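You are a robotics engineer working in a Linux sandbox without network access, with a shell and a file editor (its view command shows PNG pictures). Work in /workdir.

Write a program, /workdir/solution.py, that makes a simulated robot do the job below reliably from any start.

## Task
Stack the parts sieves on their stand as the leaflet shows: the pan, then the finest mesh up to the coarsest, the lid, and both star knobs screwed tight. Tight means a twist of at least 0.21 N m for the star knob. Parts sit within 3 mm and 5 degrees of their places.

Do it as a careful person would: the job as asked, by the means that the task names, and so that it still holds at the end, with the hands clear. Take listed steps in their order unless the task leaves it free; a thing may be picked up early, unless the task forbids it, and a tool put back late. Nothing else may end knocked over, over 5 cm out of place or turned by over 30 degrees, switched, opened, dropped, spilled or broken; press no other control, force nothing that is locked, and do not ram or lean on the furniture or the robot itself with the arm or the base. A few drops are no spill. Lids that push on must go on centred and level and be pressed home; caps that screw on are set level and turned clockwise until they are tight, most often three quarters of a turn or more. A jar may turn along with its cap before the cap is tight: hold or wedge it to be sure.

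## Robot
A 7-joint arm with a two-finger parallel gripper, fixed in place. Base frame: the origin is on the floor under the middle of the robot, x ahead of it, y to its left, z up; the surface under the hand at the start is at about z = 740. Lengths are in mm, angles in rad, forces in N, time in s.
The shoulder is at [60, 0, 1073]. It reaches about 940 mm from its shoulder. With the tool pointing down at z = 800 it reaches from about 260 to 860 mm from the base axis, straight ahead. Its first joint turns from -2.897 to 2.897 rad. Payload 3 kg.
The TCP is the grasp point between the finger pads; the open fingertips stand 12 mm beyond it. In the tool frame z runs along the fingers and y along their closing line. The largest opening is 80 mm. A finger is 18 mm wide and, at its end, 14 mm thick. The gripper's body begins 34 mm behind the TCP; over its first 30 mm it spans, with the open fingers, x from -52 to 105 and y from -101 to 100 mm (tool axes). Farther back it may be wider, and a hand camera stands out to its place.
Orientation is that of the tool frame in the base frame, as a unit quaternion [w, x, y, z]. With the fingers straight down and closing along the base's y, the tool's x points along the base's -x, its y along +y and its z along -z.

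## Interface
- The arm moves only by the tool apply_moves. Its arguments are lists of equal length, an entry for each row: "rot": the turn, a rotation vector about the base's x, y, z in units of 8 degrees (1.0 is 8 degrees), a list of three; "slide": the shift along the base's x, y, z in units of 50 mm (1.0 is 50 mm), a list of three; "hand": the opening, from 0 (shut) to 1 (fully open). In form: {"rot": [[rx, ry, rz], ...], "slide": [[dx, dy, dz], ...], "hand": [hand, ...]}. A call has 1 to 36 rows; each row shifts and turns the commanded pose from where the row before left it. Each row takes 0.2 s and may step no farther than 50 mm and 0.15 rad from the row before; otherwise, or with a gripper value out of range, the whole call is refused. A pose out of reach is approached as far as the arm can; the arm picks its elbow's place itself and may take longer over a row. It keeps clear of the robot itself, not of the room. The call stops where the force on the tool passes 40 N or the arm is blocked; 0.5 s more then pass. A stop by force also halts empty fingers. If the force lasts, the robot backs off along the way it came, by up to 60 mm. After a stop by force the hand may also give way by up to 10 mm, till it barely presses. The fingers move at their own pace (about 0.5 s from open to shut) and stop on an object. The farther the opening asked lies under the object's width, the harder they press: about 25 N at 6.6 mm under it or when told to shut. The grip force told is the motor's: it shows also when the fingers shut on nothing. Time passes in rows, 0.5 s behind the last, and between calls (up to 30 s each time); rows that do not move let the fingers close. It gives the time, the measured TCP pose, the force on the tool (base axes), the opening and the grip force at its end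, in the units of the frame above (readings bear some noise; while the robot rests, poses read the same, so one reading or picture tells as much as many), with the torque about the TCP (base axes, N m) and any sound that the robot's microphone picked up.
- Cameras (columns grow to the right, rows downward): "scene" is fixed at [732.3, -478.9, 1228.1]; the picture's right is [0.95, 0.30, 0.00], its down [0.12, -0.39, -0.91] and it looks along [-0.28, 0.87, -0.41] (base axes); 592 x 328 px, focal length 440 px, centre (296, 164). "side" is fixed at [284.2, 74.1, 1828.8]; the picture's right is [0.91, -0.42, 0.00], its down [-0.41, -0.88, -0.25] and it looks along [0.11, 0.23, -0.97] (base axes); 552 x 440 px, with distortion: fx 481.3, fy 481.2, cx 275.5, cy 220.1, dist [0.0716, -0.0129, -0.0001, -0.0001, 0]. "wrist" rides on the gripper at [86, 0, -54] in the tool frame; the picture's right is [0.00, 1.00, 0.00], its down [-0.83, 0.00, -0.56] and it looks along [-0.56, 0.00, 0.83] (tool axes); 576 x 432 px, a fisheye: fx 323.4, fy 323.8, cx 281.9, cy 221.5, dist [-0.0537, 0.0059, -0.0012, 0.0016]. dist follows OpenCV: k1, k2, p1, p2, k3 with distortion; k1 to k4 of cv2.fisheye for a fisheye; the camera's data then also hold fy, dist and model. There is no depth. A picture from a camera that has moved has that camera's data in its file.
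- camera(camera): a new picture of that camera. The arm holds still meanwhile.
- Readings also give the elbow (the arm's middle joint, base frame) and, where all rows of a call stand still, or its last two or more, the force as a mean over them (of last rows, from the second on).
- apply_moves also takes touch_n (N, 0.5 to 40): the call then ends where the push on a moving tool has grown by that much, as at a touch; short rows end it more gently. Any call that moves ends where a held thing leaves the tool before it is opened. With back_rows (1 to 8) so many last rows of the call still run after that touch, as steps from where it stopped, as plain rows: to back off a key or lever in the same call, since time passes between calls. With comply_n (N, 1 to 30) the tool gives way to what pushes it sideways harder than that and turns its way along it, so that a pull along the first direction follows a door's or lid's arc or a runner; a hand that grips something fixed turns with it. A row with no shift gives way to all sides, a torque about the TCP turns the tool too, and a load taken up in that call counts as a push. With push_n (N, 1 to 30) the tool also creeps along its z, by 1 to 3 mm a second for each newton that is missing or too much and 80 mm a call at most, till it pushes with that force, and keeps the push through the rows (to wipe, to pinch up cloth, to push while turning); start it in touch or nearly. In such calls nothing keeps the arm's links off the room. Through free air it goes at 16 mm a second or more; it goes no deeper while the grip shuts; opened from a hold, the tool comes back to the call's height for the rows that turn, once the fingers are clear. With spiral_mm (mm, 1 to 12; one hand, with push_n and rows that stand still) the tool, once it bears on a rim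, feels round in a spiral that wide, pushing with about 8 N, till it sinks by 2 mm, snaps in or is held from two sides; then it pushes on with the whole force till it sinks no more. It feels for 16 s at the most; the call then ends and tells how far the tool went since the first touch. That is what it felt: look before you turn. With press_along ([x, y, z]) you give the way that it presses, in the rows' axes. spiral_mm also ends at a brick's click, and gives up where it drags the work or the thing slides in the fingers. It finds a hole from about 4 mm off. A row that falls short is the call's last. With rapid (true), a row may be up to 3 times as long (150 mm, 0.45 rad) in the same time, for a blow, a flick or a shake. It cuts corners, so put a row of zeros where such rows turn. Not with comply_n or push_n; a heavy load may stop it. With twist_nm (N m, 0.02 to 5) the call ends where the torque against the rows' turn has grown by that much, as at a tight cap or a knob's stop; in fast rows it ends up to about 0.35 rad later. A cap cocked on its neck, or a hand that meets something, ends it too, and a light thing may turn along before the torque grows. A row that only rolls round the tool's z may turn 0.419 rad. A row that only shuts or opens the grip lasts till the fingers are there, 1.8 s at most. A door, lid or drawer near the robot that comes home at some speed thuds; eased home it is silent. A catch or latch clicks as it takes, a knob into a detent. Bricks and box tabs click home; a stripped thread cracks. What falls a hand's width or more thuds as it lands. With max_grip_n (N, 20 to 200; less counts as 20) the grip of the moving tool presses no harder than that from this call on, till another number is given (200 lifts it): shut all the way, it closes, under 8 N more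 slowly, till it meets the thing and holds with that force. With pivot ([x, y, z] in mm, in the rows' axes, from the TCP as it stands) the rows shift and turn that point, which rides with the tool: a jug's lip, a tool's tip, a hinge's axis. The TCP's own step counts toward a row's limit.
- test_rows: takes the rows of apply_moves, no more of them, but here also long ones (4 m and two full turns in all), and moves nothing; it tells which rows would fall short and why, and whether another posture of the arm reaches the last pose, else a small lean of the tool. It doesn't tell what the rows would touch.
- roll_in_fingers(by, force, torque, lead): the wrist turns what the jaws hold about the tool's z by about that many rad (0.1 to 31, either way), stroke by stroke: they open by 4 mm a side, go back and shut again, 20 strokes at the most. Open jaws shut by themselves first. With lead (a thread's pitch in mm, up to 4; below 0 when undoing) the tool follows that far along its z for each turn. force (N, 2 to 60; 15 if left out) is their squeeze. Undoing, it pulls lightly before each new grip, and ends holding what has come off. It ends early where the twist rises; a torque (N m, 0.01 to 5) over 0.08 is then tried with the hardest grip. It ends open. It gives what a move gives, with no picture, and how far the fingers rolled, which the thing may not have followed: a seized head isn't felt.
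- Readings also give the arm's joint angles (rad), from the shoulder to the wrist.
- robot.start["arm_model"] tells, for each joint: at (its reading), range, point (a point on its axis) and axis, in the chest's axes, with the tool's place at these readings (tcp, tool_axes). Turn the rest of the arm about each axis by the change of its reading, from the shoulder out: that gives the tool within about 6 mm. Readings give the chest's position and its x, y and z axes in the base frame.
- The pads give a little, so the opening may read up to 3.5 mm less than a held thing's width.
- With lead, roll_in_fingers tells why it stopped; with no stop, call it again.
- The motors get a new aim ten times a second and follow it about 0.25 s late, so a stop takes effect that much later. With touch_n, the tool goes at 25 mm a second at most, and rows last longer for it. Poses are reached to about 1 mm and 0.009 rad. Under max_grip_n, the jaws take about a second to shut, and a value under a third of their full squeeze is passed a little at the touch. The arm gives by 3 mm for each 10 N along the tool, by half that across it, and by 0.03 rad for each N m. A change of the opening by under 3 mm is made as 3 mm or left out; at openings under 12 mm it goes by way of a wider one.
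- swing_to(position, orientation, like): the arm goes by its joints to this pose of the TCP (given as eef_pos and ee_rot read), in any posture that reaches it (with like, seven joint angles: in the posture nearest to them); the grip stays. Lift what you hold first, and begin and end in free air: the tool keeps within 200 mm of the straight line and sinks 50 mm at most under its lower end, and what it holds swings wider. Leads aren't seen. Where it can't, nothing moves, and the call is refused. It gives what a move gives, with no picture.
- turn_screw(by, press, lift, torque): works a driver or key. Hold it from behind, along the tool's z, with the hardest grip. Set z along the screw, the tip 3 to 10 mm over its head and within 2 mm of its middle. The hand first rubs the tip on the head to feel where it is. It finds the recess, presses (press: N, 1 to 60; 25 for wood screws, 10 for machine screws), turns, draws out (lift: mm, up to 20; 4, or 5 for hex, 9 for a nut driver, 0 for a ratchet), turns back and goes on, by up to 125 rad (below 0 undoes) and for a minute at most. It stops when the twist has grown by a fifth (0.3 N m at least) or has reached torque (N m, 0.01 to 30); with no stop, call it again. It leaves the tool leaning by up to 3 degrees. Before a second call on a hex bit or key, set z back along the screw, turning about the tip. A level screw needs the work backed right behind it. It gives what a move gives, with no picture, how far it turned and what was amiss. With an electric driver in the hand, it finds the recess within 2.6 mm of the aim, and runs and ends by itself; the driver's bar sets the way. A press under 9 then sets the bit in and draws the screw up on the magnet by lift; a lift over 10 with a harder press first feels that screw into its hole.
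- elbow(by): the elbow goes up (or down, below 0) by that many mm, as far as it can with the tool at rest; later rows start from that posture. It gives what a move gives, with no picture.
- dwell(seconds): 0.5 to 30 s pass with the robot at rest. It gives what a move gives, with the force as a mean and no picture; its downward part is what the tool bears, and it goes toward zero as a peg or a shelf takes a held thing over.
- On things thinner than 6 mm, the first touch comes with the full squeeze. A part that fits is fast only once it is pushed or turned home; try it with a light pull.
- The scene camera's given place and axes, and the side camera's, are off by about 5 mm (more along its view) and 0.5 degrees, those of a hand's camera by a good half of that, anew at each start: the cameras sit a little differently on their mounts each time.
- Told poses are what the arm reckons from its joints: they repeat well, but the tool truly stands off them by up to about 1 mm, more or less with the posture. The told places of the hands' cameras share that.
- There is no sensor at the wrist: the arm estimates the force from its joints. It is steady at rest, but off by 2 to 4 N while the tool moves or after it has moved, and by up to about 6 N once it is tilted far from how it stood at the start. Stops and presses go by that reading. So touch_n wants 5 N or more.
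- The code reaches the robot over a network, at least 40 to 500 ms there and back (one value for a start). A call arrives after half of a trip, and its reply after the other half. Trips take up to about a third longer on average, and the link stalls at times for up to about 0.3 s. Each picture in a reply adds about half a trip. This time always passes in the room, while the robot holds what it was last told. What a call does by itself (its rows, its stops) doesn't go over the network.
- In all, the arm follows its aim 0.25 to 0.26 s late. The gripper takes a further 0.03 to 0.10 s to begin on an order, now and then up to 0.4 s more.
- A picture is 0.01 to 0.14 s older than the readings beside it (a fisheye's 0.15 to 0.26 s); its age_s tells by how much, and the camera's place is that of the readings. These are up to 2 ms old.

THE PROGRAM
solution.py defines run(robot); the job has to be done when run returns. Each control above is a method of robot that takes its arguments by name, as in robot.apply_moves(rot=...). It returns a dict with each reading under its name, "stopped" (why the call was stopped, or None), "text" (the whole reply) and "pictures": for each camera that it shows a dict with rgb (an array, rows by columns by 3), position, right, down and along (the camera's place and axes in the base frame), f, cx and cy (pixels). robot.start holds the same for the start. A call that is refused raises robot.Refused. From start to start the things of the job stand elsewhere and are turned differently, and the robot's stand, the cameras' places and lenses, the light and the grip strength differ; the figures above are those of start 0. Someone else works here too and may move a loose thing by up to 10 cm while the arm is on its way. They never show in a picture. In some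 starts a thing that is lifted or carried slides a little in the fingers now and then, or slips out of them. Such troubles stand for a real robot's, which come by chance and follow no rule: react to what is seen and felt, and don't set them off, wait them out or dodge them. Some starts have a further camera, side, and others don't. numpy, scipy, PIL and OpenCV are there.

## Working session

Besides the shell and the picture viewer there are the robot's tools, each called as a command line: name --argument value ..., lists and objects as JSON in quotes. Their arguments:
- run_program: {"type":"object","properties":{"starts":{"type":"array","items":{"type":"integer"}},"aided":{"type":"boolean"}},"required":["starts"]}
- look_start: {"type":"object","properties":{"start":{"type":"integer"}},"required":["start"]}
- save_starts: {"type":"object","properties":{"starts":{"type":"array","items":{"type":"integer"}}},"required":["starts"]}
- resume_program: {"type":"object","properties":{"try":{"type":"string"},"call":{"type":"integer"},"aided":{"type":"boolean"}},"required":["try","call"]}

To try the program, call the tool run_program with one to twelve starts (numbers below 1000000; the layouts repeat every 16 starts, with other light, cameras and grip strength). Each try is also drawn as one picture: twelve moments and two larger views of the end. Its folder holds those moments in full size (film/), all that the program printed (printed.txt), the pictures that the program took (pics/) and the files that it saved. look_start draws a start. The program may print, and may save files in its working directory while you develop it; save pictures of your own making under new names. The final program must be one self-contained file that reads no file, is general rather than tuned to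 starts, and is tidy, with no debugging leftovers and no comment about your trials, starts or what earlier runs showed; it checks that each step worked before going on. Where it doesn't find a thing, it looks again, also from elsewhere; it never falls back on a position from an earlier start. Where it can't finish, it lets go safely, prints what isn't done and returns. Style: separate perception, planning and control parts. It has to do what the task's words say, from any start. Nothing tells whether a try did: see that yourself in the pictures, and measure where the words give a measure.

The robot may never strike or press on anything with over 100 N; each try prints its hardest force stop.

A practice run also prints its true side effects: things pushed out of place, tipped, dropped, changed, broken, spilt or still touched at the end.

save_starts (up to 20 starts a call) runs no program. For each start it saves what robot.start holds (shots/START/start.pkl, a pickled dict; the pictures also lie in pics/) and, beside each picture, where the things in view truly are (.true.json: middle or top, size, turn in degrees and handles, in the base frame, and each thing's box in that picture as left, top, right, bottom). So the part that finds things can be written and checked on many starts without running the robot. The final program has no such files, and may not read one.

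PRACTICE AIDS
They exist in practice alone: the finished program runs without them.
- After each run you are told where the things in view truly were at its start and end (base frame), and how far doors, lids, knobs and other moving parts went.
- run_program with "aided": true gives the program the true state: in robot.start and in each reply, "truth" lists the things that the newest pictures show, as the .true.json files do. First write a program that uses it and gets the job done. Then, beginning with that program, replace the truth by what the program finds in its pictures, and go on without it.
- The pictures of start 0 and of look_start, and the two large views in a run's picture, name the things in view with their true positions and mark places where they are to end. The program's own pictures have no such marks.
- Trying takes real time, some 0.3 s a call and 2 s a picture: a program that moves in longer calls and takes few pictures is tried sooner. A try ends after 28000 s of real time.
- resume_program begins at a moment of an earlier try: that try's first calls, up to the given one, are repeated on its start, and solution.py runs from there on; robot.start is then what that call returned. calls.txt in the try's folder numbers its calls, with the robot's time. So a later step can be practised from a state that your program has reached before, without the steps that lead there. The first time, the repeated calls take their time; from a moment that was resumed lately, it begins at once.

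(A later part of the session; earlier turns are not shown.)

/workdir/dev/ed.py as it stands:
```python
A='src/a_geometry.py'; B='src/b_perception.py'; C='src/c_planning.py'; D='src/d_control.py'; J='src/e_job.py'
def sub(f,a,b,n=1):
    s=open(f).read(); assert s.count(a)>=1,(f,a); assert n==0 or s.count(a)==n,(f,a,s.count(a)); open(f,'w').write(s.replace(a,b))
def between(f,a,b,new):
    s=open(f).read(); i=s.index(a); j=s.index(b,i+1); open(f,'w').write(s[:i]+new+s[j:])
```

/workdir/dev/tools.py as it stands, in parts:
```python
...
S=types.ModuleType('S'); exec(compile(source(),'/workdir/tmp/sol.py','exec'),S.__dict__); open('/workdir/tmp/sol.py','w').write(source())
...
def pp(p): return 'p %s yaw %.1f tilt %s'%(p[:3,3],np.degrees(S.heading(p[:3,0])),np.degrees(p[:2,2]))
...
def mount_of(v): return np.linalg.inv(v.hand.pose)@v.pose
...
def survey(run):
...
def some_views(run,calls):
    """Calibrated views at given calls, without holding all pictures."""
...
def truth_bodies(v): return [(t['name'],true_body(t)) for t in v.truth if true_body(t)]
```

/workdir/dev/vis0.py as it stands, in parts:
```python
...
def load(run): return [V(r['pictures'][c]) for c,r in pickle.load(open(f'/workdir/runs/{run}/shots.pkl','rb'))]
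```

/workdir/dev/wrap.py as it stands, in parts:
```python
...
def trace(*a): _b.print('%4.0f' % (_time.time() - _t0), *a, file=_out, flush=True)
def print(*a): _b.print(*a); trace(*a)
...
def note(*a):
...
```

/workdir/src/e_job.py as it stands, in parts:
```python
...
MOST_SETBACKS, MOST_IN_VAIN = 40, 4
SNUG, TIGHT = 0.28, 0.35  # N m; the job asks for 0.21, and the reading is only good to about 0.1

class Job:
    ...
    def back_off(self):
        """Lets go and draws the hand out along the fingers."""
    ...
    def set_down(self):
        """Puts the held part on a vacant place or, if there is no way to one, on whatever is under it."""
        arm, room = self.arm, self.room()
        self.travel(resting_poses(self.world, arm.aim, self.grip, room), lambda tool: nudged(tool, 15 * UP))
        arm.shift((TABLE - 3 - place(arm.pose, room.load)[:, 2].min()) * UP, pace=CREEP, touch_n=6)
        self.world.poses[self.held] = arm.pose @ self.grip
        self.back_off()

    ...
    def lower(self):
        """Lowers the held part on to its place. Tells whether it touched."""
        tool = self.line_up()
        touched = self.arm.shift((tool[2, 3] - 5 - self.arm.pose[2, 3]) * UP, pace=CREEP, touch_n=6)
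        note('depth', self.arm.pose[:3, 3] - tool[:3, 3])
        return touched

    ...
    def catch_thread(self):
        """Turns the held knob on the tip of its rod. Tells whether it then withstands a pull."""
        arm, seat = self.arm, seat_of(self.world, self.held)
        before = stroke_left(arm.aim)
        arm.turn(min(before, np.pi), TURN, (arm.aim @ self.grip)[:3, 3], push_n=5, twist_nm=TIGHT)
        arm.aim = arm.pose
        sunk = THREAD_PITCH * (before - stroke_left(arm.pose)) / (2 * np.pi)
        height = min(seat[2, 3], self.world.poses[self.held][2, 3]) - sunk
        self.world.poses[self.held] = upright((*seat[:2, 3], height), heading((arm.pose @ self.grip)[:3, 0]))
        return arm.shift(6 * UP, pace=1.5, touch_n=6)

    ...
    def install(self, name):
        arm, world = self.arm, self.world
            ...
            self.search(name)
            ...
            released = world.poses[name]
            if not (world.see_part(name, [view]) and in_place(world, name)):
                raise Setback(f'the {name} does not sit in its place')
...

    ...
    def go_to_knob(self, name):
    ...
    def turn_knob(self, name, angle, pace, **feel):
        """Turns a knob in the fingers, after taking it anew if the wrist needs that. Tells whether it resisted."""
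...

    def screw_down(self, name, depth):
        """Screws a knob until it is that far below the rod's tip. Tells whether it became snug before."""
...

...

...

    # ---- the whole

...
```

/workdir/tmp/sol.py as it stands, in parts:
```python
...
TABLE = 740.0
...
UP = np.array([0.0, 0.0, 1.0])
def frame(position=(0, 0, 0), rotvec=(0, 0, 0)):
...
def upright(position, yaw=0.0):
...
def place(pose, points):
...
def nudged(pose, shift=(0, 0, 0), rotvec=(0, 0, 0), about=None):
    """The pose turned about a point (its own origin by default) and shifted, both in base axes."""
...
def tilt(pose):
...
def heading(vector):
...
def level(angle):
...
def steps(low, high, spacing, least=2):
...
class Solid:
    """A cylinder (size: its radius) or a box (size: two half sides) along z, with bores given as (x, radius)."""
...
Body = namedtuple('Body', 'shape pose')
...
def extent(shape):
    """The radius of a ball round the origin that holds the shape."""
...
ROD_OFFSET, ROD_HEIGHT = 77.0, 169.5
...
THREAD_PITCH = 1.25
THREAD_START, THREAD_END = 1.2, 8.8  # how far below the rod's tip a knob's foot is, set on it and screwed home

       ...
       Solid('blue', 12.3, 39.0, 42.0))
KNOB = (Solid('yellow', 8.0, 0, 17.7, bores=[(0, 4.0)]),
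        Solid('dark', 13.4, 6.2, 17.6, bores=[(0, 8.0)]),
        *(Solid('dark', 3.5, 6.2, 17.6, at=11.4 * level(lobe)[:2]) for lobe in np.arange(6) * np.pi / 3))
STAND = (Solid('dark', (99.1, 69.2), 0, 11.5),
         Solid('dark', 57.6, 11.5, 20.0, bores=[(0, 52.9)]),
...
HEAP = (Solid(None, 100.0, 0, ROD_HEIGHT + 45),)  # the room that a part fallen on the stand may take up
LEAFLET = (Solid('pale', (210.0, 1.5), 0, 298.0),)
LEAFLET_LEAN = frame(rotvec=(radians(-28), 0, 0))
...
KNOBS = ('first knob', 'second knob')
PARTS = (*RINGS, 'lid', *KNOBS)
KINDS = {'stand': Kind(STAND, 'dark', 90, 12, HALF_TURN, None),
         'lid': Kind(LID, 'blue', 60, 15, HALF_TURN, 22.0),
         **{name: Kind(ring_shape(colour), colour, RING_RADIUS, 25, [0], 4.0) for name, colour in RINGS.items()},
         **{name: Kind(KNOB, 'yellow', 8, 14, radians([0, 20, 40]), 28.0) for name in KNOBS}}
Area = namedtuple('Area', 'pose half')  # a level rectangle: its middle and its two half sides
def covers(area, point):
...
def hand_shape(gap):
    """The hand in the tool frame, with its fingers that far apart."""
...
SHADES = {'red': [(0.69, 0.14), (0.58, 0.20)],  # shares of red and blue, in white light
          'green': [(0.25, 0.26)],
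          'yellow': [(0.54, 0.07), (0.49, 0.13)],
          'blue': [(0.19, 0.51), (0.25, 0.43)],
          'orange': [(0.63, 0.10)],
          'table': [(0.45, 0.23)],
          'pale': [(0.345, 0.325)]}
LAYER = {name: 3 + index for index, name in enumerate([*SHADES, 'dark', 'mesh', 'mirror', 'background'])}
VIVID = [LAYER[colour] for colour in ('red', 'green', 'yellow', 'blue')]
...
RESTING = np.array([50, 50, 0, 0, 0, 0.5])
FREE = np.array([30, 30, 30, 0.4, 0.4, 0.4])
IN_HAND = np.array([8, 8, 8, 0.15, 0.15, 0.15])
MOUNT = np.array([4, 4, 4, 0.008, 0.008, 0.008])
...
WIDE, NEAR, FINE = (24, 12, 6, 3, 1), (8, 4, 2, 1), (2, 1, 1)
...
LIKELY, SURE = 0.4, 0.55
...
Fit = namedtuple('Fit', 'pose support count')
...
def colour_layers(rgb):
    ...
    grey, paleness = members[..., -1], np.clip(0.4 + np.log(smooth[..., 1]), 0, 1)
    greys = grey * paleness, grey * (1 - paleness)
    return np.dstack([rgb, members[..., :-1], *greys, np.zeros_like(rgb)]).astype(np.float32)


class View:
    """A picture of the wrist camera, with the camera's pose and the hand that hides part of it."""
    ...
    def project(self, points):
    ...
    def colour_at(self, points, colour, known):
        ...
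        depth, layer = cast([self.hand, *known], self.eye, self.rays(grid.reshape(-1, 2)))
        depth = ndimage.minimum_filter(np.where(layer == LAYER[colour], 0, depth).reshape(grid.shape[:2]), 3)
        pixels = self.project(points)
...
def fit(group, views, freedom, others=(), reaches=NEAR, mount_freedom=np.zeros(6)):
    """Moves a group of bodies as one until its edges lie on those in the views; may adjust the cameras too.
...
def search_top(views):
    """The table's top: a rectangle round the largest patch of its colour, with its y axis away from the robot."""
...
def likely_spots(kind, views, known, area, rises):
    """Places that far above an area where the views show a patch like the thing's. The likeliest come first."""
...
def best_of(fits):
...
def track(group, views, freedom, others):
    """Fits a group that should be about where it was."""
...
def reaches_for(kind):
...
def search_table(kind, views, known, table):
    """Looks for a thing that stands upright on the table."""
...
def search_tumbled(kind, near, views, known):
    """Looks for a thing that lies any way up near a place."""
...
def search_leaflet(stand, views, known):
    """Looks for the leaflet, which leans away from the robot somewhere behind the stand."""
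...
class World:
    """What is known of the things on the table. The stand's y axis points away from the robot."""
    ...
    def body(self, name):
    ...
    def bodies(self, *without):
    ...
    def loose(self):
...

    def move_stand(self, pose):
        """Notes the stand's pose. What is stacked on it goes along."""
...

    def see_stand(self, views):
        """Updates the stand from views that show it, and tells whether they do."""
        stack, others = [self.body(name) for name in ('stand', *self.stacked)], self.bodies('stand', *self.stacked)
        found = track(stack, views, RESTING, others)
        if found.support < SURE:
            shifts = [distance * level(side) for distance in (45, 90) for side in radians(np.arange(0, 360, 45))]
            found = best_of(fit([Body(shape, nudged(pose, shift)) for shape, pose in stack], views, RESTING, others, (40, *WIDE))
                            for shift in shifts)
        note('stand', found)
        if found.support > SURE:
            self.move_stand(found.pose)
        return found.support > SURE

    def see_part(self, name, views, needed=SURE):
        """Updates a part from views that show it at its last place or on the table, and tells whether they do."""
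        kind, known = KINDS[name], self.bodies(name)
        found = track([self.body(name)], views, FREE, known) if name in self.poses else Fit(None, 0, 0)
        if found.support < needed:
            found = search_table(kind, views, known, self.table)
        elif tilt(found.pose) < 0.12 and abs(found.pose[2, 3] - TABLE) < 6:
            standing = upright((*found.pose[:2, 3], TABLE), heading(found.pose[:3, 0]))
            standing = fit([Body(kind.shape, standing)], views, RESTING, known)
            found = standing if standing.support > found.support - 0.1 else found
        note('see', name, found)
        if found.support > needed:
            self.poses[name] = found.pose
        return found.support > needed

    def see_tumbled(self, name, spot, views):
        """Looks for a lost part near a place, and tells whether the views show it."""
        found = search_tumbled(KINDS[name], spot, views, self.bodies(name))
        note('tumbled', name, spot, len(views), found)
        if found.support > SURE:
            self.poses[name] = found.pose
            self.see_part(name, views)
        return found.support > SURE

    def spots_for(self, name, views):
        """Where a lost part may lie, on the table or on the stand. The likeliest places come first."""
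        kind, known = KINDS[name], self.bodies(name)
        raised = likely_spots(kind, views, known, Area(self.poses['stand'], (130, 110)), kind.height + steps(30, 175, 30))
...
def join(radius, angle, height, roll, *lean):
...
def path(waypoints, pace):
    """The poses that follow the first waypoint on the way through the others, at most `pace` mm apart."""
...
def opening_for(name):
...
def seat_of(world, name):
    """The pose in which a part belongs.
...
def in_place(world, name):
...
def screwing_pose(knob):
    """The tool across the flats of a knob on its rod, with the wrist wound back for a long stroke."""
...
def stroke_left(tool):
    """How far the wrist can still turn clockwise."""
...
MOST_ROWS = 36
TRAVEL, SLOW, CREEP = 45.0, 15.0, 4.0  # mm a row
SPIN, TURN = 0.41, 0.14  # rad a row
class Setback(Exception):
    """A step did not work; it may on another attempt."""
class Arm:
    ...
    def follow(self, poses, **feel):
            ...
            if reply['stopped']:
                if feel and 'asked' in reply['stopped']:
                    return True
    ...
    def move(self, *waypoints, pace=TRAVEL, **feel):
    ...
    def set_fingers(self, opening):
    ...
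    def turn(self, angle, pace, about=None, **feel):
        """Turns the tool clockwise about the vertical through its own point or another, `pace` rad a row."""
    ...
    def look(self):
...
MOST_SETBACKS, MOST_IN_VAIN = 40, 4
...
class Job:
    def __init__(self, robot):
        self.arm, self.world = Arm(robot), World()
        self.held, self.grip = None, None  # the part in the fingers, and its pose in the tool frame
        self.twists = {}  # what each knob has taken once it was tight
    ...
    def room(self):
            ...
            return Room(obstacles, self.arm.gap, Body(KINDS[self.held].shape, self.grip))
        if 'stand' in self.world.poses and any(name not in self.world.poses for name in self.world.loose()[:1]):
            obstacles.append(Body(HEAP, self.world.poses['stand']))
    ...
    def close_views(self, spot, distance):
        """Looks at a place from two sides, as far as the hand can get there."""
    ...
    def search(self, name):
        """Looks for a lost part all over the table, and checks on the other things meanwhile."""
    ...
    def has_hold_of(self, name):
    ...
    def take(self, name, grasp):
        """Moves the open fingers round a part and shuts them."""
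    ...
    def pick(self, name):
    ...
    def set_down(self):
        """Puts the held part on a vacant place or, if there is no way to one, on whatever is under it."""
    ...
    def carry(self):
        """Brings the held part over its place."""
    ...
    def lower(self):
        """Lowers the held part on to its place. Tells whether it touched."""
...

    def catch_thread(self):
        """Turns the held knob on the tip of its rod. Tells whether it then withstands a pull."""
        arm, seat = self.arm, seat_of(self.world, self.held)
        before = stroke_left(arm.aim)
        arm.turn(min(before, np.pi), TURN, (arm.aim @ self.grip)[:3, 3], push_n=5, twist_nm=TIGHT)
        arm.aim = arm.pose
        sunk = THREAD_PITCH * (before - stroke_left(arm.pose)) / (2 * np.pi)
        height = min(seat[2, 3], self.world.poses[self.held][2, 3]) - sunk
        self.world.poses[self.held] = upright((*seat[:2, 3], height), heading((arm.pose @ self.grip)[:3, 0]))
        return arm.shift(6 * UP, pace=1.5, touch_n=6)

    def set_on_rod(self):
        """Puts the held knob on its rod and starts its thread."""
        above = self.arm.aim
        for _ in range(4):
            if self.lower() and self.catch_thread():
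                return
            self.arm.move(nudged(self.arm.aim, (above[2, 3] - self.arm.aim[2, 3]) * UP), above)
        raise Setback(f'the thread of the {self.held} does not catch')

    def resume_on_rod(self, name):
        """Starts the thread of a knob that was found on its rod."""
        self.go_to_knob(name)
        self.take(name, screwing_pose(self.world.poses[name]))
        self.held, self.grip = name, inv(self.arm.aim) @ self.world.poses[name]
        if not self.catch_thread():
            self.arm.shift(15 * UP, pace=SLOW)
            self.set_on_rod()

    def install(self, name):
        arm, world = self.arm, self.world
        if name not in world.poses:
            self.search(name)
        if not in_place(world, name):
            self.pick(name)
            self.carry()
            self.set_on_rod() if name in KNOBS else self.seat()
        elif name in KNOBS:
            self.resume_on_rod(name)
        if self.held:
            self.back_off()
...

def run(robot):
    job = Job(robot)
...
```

View /workdir/tmp/a.png

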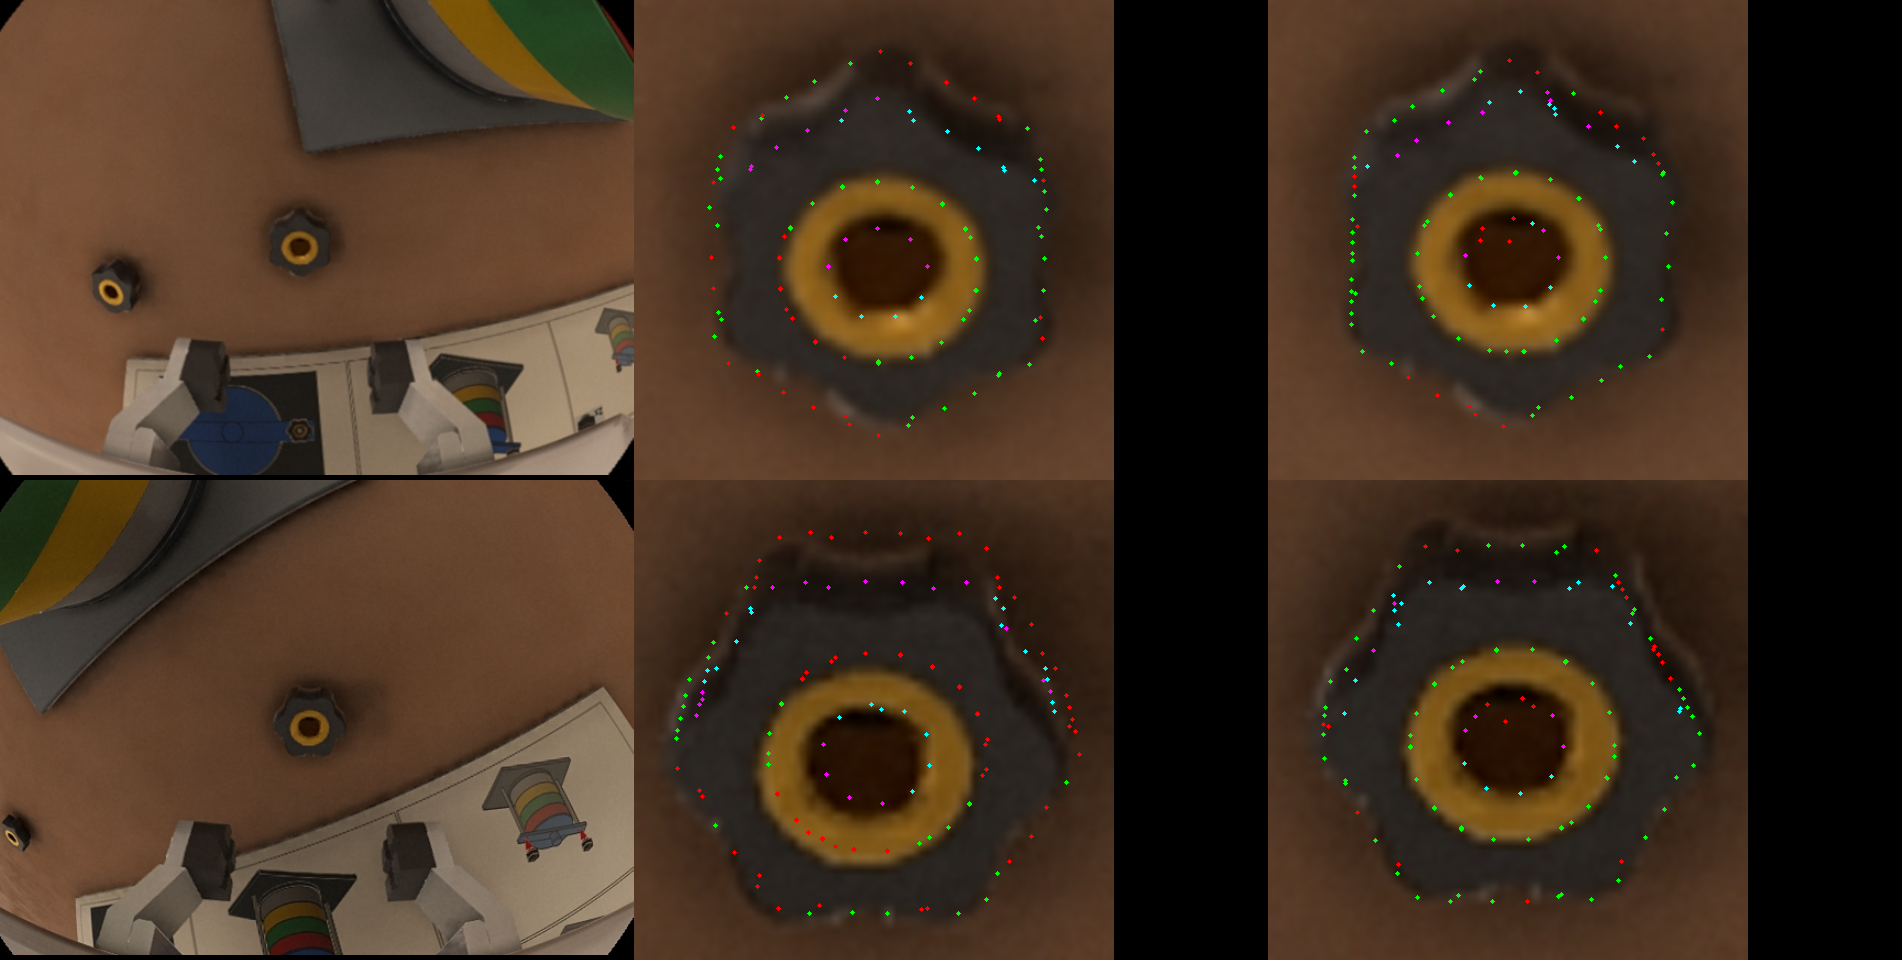

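```bash
cd /workdir; cat > tmp/cache2.py <<'E'
import sys,re; sys.path.insert(0,'/workdir/dev')
from tools import *
run=sys.argv[1]; calls=[]
for l in open(f'runs/{run}/trace.txt'):
    m=re.search(r'#(\d+) pic',l)
    if m and "star knob" in l: calls.append(int(m[1]))
_,vs,st=some_views(run,calls[:7]); out=[]
for v in vs:
    B=truth_bodies(v); k=min([b for n,b in B if 'knob' in n],key=lambda b:np.linalg.norm((b.pose-v.pose)[:3,3]))
    out.append((v.pic,v.hand.pose,v.arm['finger_gap'],mount_of(v),[t for t in v.truth]))
pickle.dump(out,open(f'tmp/sv/k{run}.pkl','wb'))
E
for r in 3 5 8 9 10 12 13 14; do python3 tmp/cache2.py 023_start$r; done
cat > tmp/t7.py <<'E'
import sys,re,glob; sys.path.insert(0,'/workdir/dev')
from tools import *
data=[]
for f in sorted(glob.glob('tmp/sv/k0*.pkl')):
    n=0
    for pic,pose,gap,m,T in pickle.load(open(f,'rb')):
        v=S.View(pic,S.Body(S.hand_shape(gap),pose),m); v.pic=pic; v.truth=T; B=truth_bodies(v)
        k=min([b for n,b in B if 'knob' in n],key=lambda b:np.linalg.norm((b.pose-v.pose)[:3,3]))
        z=k.pose[2,3]; kind='table' if z<741 else 'held' if gap<30 else 'rod'
        if n<4: data.append((kind,v,k.pose,[b for n_,b in B if b is not k and np.linalg.norm((b.pose-k.pose)[:3,3])<100])); n+=1
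def knob(hub=8,bore=4,body=13.4,lr=3.5,tip=14.9,lo=6.2,hi=17.6):
    return (S.Solid('yellow',hub,0,hi+.1,bores=[(0,bore)]),S.Solid('dark',body,lo,hi,bores=[(0,hub)]),*(S.Solid('dark',lr,lo,hi,at=(tip-lr)*S.level(a)[:2]) for a in np.arange(6)*np.pi/3))
def ev(**kw):
    sh=knob(**kw); R={}
    for kind,v,p,o in data:
        f=S.fit([S.Body(sh,p)],[v],S.FREE if kind!='held' else S.IN_HAND,o,(4,2,1)); R.setdefault(kind,[]).append((f.support,f.pose[2,3]-p[2,3],np.degrees(S.tilt(f.pose))))
    print(kw,' | '.join('%s n%d sup %.3f dz %.1f±%.1f tilt %.1f'%(k,len(r),np.mean(r,0)[0],np.mean(r,0)[1],np.std(r,0)[1],np.mean(r,0)[2]) for k,r in sorted(R.items())),flush=True)
for kw in eval(sys.argv[1]): ev(**kw)
E
(python3 tmp/t7.py "[{},dict(body=12.8),dict(body=12.4,lr=4),dict(body=12.8,bore=4.6),dict(body=12.8,bore=4.6,tip=14.6)]" > tmp/o0 & python3 tmp/t7.py "[dict(body=12.8,bore=4.6,lo=7),dict(body=12.8,bore=4.6,hi=18),dict(body=12.8,bore=4.6,hub=7.8),dict(body=12.6,bore=4.6,lr=4.5),dict(body=12.6,bore=4.6,lr=3)]" > tmp/o1; wait); cat tmp/o0 tmp/o1
```

```text
{} held n3 sup 0.754 dz 0.4±0.2 tilt 1.0 | table n27 sup 0.498 dz -4.3±5.2 tilt 2.5
{'body': 12.8} held n3 sup 0.742 dz 0.4±0.1 tilt 0.8 | table n27 sup 0.502 dz -3.9±5.4 tilt 3.0
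{'body': 12.4, 'lr': 4} held n3 sup 0.746 dz 0.4±0.2 tilt 0.6 | table n27 sup 0.499 dz -3.3±4.5 tilt 2.7
{'body': 12.8, 'bore': 4.6} held n3 sup 0.746 dz 0.4±0.1 tilt 0.8 | table n27 sup 0.505 dz -3.8±5.3 tilt 2.7
{'body': 12.8, 'bore': 4.6, 'tip': 14.6} held n3 sup 0.736 dz 0.5±0.1 tilt 0.7 | table n27 sup 0.507 dz -3.3±4.9 tilt 2.9
{'body': 12.8, 'bore': 4.6, 'lo': 7} held n3 sup 0.671 dz 0.1±0.3 tilt 0.9 | table n27 sup 0.505 dz -3.4±5.3 tilt 2.8
{'body': 12.8, 'bore': 4.6, 'hi': 18} held n3 sup 0.740 dz -0.5±0.2 tilt 0.5 | table n27 sup 0.505 dz -4.2±5.4 tilt 2.9
{'body': 12.8, 'bore': 4.6, 'hub': 7.8} held n3 sup 0.741 dz 0.7±0.1 tilt 0.7 | table n27 sup 0.506 dz -2.8±4.4 tilt 2.8
{'body': 12.6, 'bore': 4.6, 'lr': 4.5} held n3 sup 0.747 dz 0.4±0.3 tilt 0.8 | table n27 sup 0.499 dz -3.6±4.6 tilt 2.6
{'body': 12.6, 'bore': 4.6, 'lr': 3} held n3 sup 0.733 dz 0.5±0.2 tilt 0.5 | table n27 sup 0.484 dz -3.2±5.1 tilt 3.1
```

```bash
cd /workdir; python3 - <<'E'
s=open('tmp/cache2.py').read()
s=s.replace("calls=[]\nfor l in","calls=[]; on=False\nfor l in").replace("""    if m and "star knob" in l""","""    on=on or 'offset first knob' in l\n    if on and m and "star knob" in l""").replace("calls[:7]","calls[:8]")
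open('tmp/cache2.py','w').write(s)
s=open('tmp/t7.py').read()
s=s.replace("if n<4:","if np.linalg.norm((k.pose-v.pose)[:3,3])<185 and abs(v.project(k.pose[:3,3])[0]-288)<60 and n<5:")
open('tmp/t7.py','w').write(s)
E
for r in 3 5 8 9 10 12 13 14; do python3 tmp/cache2.py 023_start$r; done
(python3 tmp/t7.py "[{},dict(body=12.8),dict(body=12.4,lr=4),dict(body=12.8,bore=4.6),dict(body=12.8,bore=4.6,tip=14.6),dict(body=12.6,bore=4.6,tip=14.6,hub=7.8,lr=4,hi=17.8)]" > tmp/o0 & python3 tmp/t7.py "[dict(body=12.8,bore=4.6,lo=5.6),dict(body=12.8,bore=4.6,hi=18),dict(body=12.8,bore=4.6,hub=7.8),dict(body=12.6,bore=4.6,lr=4.5),dict(body=12.6,bore=4.6,lr=3),dict(body=12.6,bore=4.6,tip=14.8,hub=7.7,lr=4,hi=17.8)]" > tmp/o1; wait); cat tmp/o0 tmp/o1
```

```text
{} held n14 sup 0.746 dz 0.0±0.7 tilt 0.9 | rod n6 sup 0.814 dz -1.5±0.8 tilt 3.5 | table n17 sup 0.797 dz -4.5±1.9 tilt 2.5
{'body': 12.8} held n14 sup 0.739 dz 0.2±0.7 tilt 0.9 | rod n6 sup 0.814 dz -0.8±0.5 tilt 3.6 | table n17 sup 0.810 dz -3.4±2.0 tilt 2.5
{'body': 12.4, 'lr': 4} held n14 sup 0.741 dz 0.3±0.6 tilt 0.9 | rod n6 sup 0.817 dz -0.8±1.1 tilt 3.2 | table n17 sup 0.805 dz -3.2±1.8 tilt 2.1
{'body': 12.8, 'bore': 4.6} held n14 sup 0.739 dz 0.1±0.7 tilt 0.9 | rod n6 sup 0.814 dz -0.8±0.5 tilt 3.6 | table n17 sup 0.818 dz -3.6±2.0 tilt 2.3
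{'body': 12.8, 'bore': 4.6, 'tip': 14.6} held n14 sup 0.727 dz 0.3±0.6 tilt 0.8 | rod n6 sup 0.815 dz 0.7±0.4 tilt 3.7 | table n17 sup 0.811 dz -2.6±2.3 tilt 2.8
{'body': 12.6, 'bore': 4.6, 'tip': 14.6, 'hub': 7.8, 'lr': 4, 'hi': 17.8} held n14 sup 0.743 dz 0.3±0.6 tilt 0.8 | rod n6 sup 0.813 dz 0.4±0.4 tilt 2.9 | table n17 sup 0.814 dz -1.7±1.8 tilt 2.2
{'body': 12.8, 'bore': 4.6, 'lo': 5.6} held n14 sup 0.758 dz -0.5±0.9 tilt 0.9 | rod n6 sup 0.812 dz -1.4±0.6 tilt 3.1 | table n17 sup 0.810 dz -4.0±1.9 tilt 2.0
{'body': 12.8, 'bore': 4.6, 'hi': 18} held n14 sup 0.741 dz -0.8±0.7 tilt 0.8 | rod n6 sup 0.813 dz -1.7±0.5 tilt 3.2 | table n17 sup 0.816 dz -4.2±2.0 tilt 2.5
{'body': 12.8, 'bore': 4.6, 'hub': 7.8} held n14 sup 0.749 dz 0.5±0.6 tilt 0.7 | rod n6 sup 0.812 dz -0.3±0.4 tilt 3.0 | table n17 sup 0.813 dz -2.1±1.6 tilt 2.3
{'body': 12.6, 'bore': 4.6, 'lr': 4.5} held n14 sup 0.737 dz 0.2±0.7 tilt 1.0 | rod n6 sup 0.811 dz -1.5±1.3 tilt 3.3 | table n17 sup 0.810 dz -3.8±2.0 tilt 2.3
{'body': 12.6, 'bore': 4.6, 'lr': 3} held n14 sup 0.716 dz 0.1±0.6 tilt 0.8 | rod n6 sup 0.803 dz -0.1±0.4 tilt 3.5 | table n17 sup 0.797 dz -2.6±1.8 tilt 2.4
{'body': 12.6, 'bore': 4.6, 'tip': 14.8, 'hub': 7.7, 'lr': 4, 'hi': 17.8} held n14 sup 0.758 dz 0.3±0.6 tilt 0.8 | rod n6 sup 0.813 dz -0.1±0.4 tilt 2.3 | table n17 sup 0.812 dz -1.5±1.6 tilt 1.9
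```

```bash
cd /workdir; python3 - <<'E'
import sys; sys.path.insert(0,'dev')
from ed import *
between(A,"KNOB = (","STAND = (","""KNOB = (Solid('yellow', 7.7, 0, 17.9, bores=[(0, 4.6)]),
        Solid('dark', 12.6, 6.2, 17.8, bores=[(0, 7.7)]),
        *(Solid('dark', 4.0, 6.2, 17.8, at=10.8 * level(lobe)[:2]) for lobe in np.arange(6) * np.pi / 3))
""")
sub(A,"LEAFLET = (Solid('pale',","LEAFLET = (Solid('print',")
sub(A,"THREAD_START, THREAD_END = 1.2, 8.8  # how far below the rod's tip a knob's foot is, set on it and screwed home","THREAD_START, THREAD_END = 1.2, 8.3  # how far below the rod's tip a knob's foot is, set on it and almost on the lid")
sub(B,"[*SHADES, 'dark', 'mesh',","[*SHADES, 'dark', 'print', 'mesh',")
sub(B,"greys = grey * paleness, grey * (1 - paleness)","greys = grey * paleness, grey * (1 - paleness), grey * paleness")
sub(B,"np.where(layer == LAYER[colour], 0, depth)","np.where(np.isin(layer, (LAYER[colour], LAYER['print'])), 0, depth)")
sub(B,"IN_HAND = np.array","STEADY = np.array([2, 2, 1, 0.05, 0.05, 0.05])\nIN_HAND = np.array")
between(B,"    def see_stand(self","    def spots_for",'''    def see_stand(self, views):
        """Updates the stand from the views. Tells whether they agree with where it is then thought to be."""
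        stack, others = [self.body(name) for name in ('stand', *self.stacked)], self.bodies('stand', *self.stacked)
        found = fit(stack, views, STEADY * (RESTING > 0), others)
        if found.count < 30:
            return True
        if found.support < 0.65:
            shifts = [(0, 0, 0)] + [distance * level(side) for distance in (45, 90) for side in radians(np.arange(0, 360, 45))]
            moved = best_of(fit([Body(shape, nudged(pose, shift)) for shape, pose in stack], views, RESTING, others, (40, *WIDE))
                            for shift in shifts)
            found = moved if moved.support > max(SURE, found.support + 0.1) else found
        note('stand', found)
        if found.support > LIKELY:
            self.move_stand(found.pose)
        return found.support > LIKELY

    def see_part(self, name, views, needed=SURE, freedom=STEADY):
        """Updates a part from views that show it at its last place or on the table, and tells whether they do."""
        known, found = self.bodies(name), Fit(None, 0, 0)
        if name in self.poses:
            standing = np.allclose(self.poses[name][2], (*UP, TABLE))
            found = track([self.body(name)], views, RESTING if standing else freedom, known)
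        if found.support < needed:
            found = search_table(KINDS[name], views, known, self.table)
        note('see', name, found)
        if found.support > needed:
            self.poses[name] = found.pose
        return found.support > needed

    def see_tumbled(self, name, spot, views):
        """Looks for a lost part near a place, and tells whether the views show it."""
        kind, known = KINDS[name], self.bodies(name)
        standing = search_table(kind, views, known, Area(upright((*spot[:2], TABLE)), (80, 80)))
        tumbled = search_tumbled(kind, spot, views, known)
        note('tumbled', name, spot, len(views), standing, tumbled)
        found = standing if standing.support > tumbled.support - 0.07 else tumbled
        if found.support > SURE and covers(self.table, found.pose[:3, 3]):
            self.poses[name] = found.pose
        return name in self.poses

''')
sub(D,"TRAVEL, SLOW, CREEP = 45.0, 15.0, 4.0  # mm a row","TRAVEL, SLOW, CREEP, FEEL = 45.0, 15.0, 4.0, 2.0  # mm a row")
sub(J,"self.arm.pose[2, 3]) * UP, pace=CREEP, touch_n=6)\n        note('depth'","self.arm.pose[2, 3]) * UP, pace=FEEL, touch_n=6)\n        note('depth'")
sub(J,"[:, 2].min()) * UP, pace=CREEP, touch_n=6)","[:, 2].min()) * UP, pace=FEEL, touch_n=6)")
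sub(J,"pace=1.5, touch_n=6","pace=FEEL, touch_n=6")
sub(J,"world.see_part(name, [view]) and in_place","world.see_part(name, [view], freedom=FREE) and in_place")
sub(J,"SNUG, TIGHT = 0.28, 0.35  # N m; the job asks for 0.21, and the reading is only good to about 0.1",
"TIGHT, TWIST_NOISE, TWIST_LIMIT = 0.21, 0.1, 0.45  # N m: what the job asks for, the readings' error, and a stroke's stop")
sub(J,"push_n=5, twist_nm=TIGHT)","push_n=5, twist_nm=TWIST_LIMIT)")
between(J,"    def screw_down(","    # ---- the whole",'''    def feel_tight(self, name, most_steps):
        """Turns a knob on in small steps, and tells whether it is felt to take more than the twist asked for.

        That takes one high reading or several fair ones, since the fingers slide over a tight knob's lobes.
        """
        excess = []
        for _ in range(most_steps):
            self.turn_knob(name, 0.13, TURN)
            note('twist', name, round(self.arm.twist, 2))
            excess.append(max(0, self.arm.twist - TIGHT))
            if excess[-1] > 0.7 * TWIST_NOISE and sum(excess) > 3.5 * TWIST_NOISE:
                self.twists[name] = TIGHT + max(excess)
                return True
        return False

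    def run_down(self, name):
        """Screws a knob down in long strokes until it is almost on the lid."""
        def turn_left():
            return 2 * np.pi * (self.world.poses[name][2, 3] - (TABLE + ROD_HEIGHT - THREAD_END)) / THREAD_PITCH

        if turn_left() > 0.5:
            self.go_to_knob(name)
            while turn_left() > 0.1:
                if self.turn_knob(name, turn_left(), SPIN, twist_nm=TWIST_LIMIT) and self.feel_tight(name, 10):
                    break
            note('screwed', name, TABLE + ROD_HEIGHT - self.world.poses[name][2, 3])
            self.back_off()

    def screw_home(self):
        """Runs both knobs down, then tightens them by turns until neither has come loose again."""
        for name in KNOBS[::-1]:
            self.run_down(name)
        results = []
        for name in KNOBS * 8:
            self.twists.pop(name, None)
            self.go_to_knob(name)
            results.append(self.feel_tight(name, 36))
            self.back_off()
            if results[-3:] == [True] * 3:
                return
        self.world.stacked = [name for name in self.world.stacked if name not in KNOBS or name in self.twists]
        raise Setback('the knobs do not get tight')

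''')
E
sed -n '/def install/,/def feel_tight/p' src/e_job.py
```

```text
    def install(self, name):
        arm, world = self.arm, self.world
        if name not in world.poses:
            self.search(name)
        if not in_place(world, name):
            self.pick(name)
            self.carry()
            self.set_on_rod() if name in KNOBS else self.seat()
        elif name in KNOBS:
            self.resume_on_rod(name)
        if self.held:
            self.back_off()
            view = arm.look()
            world.see_stand([view])
            released = world.poses[name]
            if not (world.see_part(name, [view], freedom=FREE) and in_place(world, name)):
                raise Setback(f'the {name} does not sit in its place')
            if name in KNOBS:
                world.poses[name] = released
        world.stacked.append(name)

    # ---- screwing

    def go_to_knob(self, name):
        self.arm.opening = opening_for(name)
        if self.travel([screwing_pose(self.world.poses[name])], drawn_back) is None:
            raise Setback(f'there is no way to the {name}')
        if not self.world.see_stand([self.arm.look()]):
            raise Setback('the stand is not where it was')
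        self.arm.move(drawn_back(screwing_pose(self.world.poses[name]), 20), pace=SLOW)

    def turn_knob(self, name, angle, pace, **feel):
        """Turns a knob in the fingers, after taking it anew if the wrist needs that. Tells whether it resisted."""
        arm, world = self.arm, self.world
        if not self.has_hold_of(name) or stroke_left(arm.aim) < min(angle, 1):
            tool = screwing_pose(world.poses[name])
            arm.set_fingers(opening_for(name))
            arm.turn(stroke_left(arm.aim) - stroke_left(tool), SPIN)
            self.take(name, tool)
        before = stroke_left(arm.pose)
        resisted = arm.turn(min(angle, stroke_left(arm.aim)), pace, **feel)
        turned = before - stroke_left(arm.pose)
        world.poses[name] = nudged(world.poses[name], -THREAD_PITCH * turned / (2 * np.pi) * UP, -turned * UP)
        return resisted

    def feel_tight(self, name, most_steps):
```

```bash
cd /workdir; python3 - <<'E'
import sys; sys.path.insert(0,'dev')
from ed import *
sub(D,"if feel and 'asked' in reply['stopped']:","if feel and 'asked' in reply['stopped'] or 'touch_n' in feel and 'limit' in reply['stopped']:")
sub(J,"        self.held, self.grip = None, None  #","        self.at_work = None  # the part that the present step is about\n        self.held, self.grip = None, None  #")
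sub(J,"if 'stand' in self.world.poses and any(name not in self.world.poses for name in self.world.loose()[:1]):","if self.at_work and self.at_work not in self.world.poses:")
between(J,"    def catch_thread(self):","    # ---- screwing",'''    def catch_thread(self):
        """Turns the held knob on the tip of its rod. Tells whether it then withstands a pull."""
        arm, poses = self.arm, self.world.poses
        name, self.held = self.held, None  # should this go wrong, the knob must be let go rather than lifted
        seat, before = seat_of(self.world, name), stroke_left(arm.aim)
        arm.turn(min(before, np.pi), TURN, (arm.aim @ self.grip)[:3, 3], push_n=5, twist_nm=TWIST_LIMIT)
        arm.aim = arm.pose
        height = min(seat[2, 3], poses[name][2, 3]) - THREAD_PITCH * (before - stroke_left(arm.pose)) / (2 * np.pi)
        poses[name] = upright((*seat[:2, 3], height), heading((arm.pose @ self.grip)[:3, 0]))
        caught = arm.shift(6 * UP, pace=FEEL, touch_n=6)
        self.held = name
        return caught

    def set_on_rod(self):
        """Puts the held knob on its rod and starts its thread."""
        above = self.arm.aim
        for _ in range(4):
            if self.lower() and self.catch_thread():
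                return
            self.arm.move(nudged(self.arm.aim, (above[2, 3] - self.arm.aim[2, 3]) * UP), above)
        raise Setback(f'the thread of the {self.held} does not catch')

    def resume_on_rod(self, name):
        """Starts the thread of a knob that was found on its rod."""
        self.world.poses[name][:2, 3] = seat_of(self.world, name)[:2, 3]
        self.go_to_knob(name)
        self.take(name, screwing_pose(self.world.poses[name]))
        self.held, self.grip = name, inv(self.arm.aim) @ self.world.poses[name]
        if not self.catch_thread():
            self.arm.shift(15 * UP, pace=SLOW)
            self.set_on_rod()

    def release(self):
        """Lets go of the held part, and makes sure that it stays in its place."""
        world, name = self.world, self.held
        self.back_off()
        view = self.arm.look()
        world.see_stand([view])
        reckoned = world.poses[name]
        if not (world.see_part(name, [view], freedom=FREE) and in_place(world, name)):
            raise Setback(f'the {name} does not sit in its place')
        if name in KNOBS:
            world.poses[name] = reckoned

    def install(self, name):
        self.at_work = name
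        if name not in self.world.poses:
            self.search(name)
        if not in_place(self.world, name):
            self.pick(name)
            self.carry()
            self.set_on_rod() if name in KNOBS else self.seat()
            self.release()
        elif name in KNOBS:
            self.resume_on_rod(name)
            self.release()
        self.world.stacked.append(name)

''')
sub(J,"""    def go_to_knob(self, name):
        self.arm.opening = opening_for(name)
""","""    def go_to_knob(self, name):
        self.at_work, self.arm.opening = name, opening_for(name)
""")
between(J,"        results = []\n","def run(robot)",'''        results = []
        for name in itertools.cycle(KNOBS):
            self.twists.pop(name, None)
            self.go_to_knob(name)
            results.append(self.feel_tight(name, 36))
            self.back_off()
            if results[-3:] == [True] * 3:
                return
            if results.count(False) > 8:
                raise Setback(f'the {name} does not get tight')

    # ---- the whole

    def check_stack(self):
        """Looks at the finished stack from two sides. Tells whether the lid and the knobs sit as they should."""
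        world, self.at_work = self.world, None
        views = self.close_views(world.poses['lid'][:3, 3] + 45 * UP, 240)
        return bool(views) and world.see_stand(views) and all(
            world.see_part(name, views, freedom=FREE) and in_place(world, name) for name in ('lid', *KNOBS))

    def recover(self):
        """Frees the hand after a setback, and forgets what was known of the part in question."""
        try:
            if self.held:
                self.arm.set_fingers(0)
            if self.held and self.has_hold_of(self.held):
                self.set_down()
            else:
                self.back_off()
        except Setback as setback:
            print(f'While letting go: {setback}.')
            self.held = None
        self.world.forget(self.at_work)
        self.twists.pop(self.at_work, None)

    def work(self):
        for _ in range(MOST_SETBACKS):
            try:
                if not self.world.first_places:
                    self.survey()
                for name in self.world.loose():
                    self.install(name)
                self.screw_home()
                self.confirmed = self.check_stack()
                return
            except Setback as setback:
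                print(f'Setback: {setback}.')
                self.recover()
            self.in_vain += 1
            if self.in_vain > MOST_IN_VAIN:
                return

    def report(self):
        missing = [f'the {name} is not in its place' for name in self.world.loose()]
        missing += [f'the {name} is not tight' for name in KNOBS if name in self.world.stacked and name not in self.twists]
        if missing or not self.confirmed:
            print('Not done: ' + '; '.join(missing or ['the finished stack does not look as it should']) + '.')
        else:
            print('Done. The knobs took ' + ' and '.join(f'{twist:.2f}' for twist in self.twists.values()) + ' N m.')


''')
sub(B,"    def move_stand(self, pose):","""    def forget(self, name):
        self.poses.pop(name, None)
        self.stacked = [other for other in self.stacked if other != name]

    def move_stand(self, pose):""")
E
sh dev/mk; cat > tmp/t6.py <<'E'
import sys,time; sys.path.insert(0,'/workdir/dev')
from tools import *
S.note=lambda *a: print('  ',*[('%.2f/%d %s'%(x.support,x.count,pp(x.pose) if x.pose is not None else '')) if isinstance(x,S.Fit) else x for x in a])
sv,vs,st=some_views('023_start3',[117,120,123,132,135,158,161]); w=S.World(); w.table=S.search_top(sv[:3]); w.move_stand(st)
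w.poses['leaflet']=S.search_leaflet(w.poses['stand'],sv[:3],w.bodies()).pose
B=dict(truth_bodies(vs[1]))
for n,k in zip(S.PARTS[:5],('grey catch pan','yellow fine sieve','green medium sieve','red coarse sieve','blue sieve lid')): w.poses[n]=B[k].pose; w.stacked.append(n)
w.see_stand(vs[:3]); w.see_part('second knob',vs[:3],.4)
print([('%.2f'%s.score,s.place.round()) for s in w.spots_for('first knob',vs[:3])[:6]])
for pair in (vs[3:5],vs[5:7]):
    w.forget('first knob'); w.see_tumbled('first knob',np.array([796,104,754.]),pair)
E
python3 tmp/t6.py
```

```text
   stand 0.78/960 p [645.97  77.85 740.  ] yaw -90.3 tilt [0. 0.]
   see second knob 0.67/165 p [ 756.7  -144.46  740.  ] yaw 47.6 tilt [0. 0.]
[('0.24', array([796., 102., 754.])), ('0.10', array([754., 125., 813.])), ('0.09', array([730.,  93., 871.])), ('0.08', array([714.,  92., 900.])), ('0.07', array([730., 137., 842.])), ('0.06', array([744.,  95., 842.]))]
   tumbled first knob [796. 104. 754.] 2 0.83/134 p [793.6  102.63 740.  ] yaw 0.1 tilt [0. 0.] 0.82/135 p [793.63 102.33 740.13] yaw -0.3 tilt [0.02 1.02]
   tumbled first knob [796. 104. 754.] 2 0.81/135 p [793.27 102.59 740.  ] yaw -1.4 tilt [0. 0.] 0.50/102 p [795.74 101.78 760.76] yaw -2.9 tilt [-29.45   9.53]
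```

```bash
cd /workdir; python3 - <<'E'
import sys; sys.path.insert(0,'dev')
from ed import *
between(B,"def search_tumbled(","def search_leaflet(",'''def search_tumbled(kind, near, views, known):
    """Looks for a thing that lies any way up near a place: at that height, or where the views agree best."""
    size, area = extent(kind.shape), Area(frame(near), (80, 80))
    middles = [spot.place for rises in ([0], steps(max(-40, TABLE + 5 - near[2]), 40, size / 4))
               for spot in likely_spots(kind, views, known, area, rises)[:1]]
    tilts = [(0, 0, 0), (np.pi, 0, 0)]
    tilts += [angle * level(side) for angle in radians([30, 60, 90, 135]) for side in radians(np.arange(0, 360, 45))]
    poses = [frame(middle, rotvec) @ upright(-kind.height * UP, yaw)
             for middle in middles for rotvec in tilts for yaw in kind.yaws[::2]]
    for keep, reaches in ((10, reaches_for(kind)[:-1]), (3, NEAR), (1, NEAR)):
        fits = [fit([Body(kind.shape, pose)], views, FREE, known, reaches) for pose in poses]
        fits = [found for found in fits if norm(found.pose[:3, 3] - near) < 80 + size and found.pose[2, 3] > TABLE - 8]
        poses = [found.pose for found in sorted(fits, key=lambda found: -found.support)[:keep]]
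    return best_of(fits)


''')
E
sh dev/mk; time python3 tmp/t6.py | tail -2
```

```text
   tumbled first knob [796. 104. 754.] 2 0.83/134 p [793.6  102.63 740.  ] yaw 0.1 tilt [0. 0.] 0.82/135 p [793.68 102.33 740.14] yaw -0.2 tilt [-0.13  1.  ]
   tumbled first knob [796. 104. 754.] 2 0.81/135 p [793.27 102.59 740.  ] yaw -1.4 tilt [0. 0.] 0.81/136 p [793.75 102.66 740.17] yaw 58.8 tilt [-1.44 -0.29]
real	0m22.285s
user	0m22.778s
sys	0m0.326s
```

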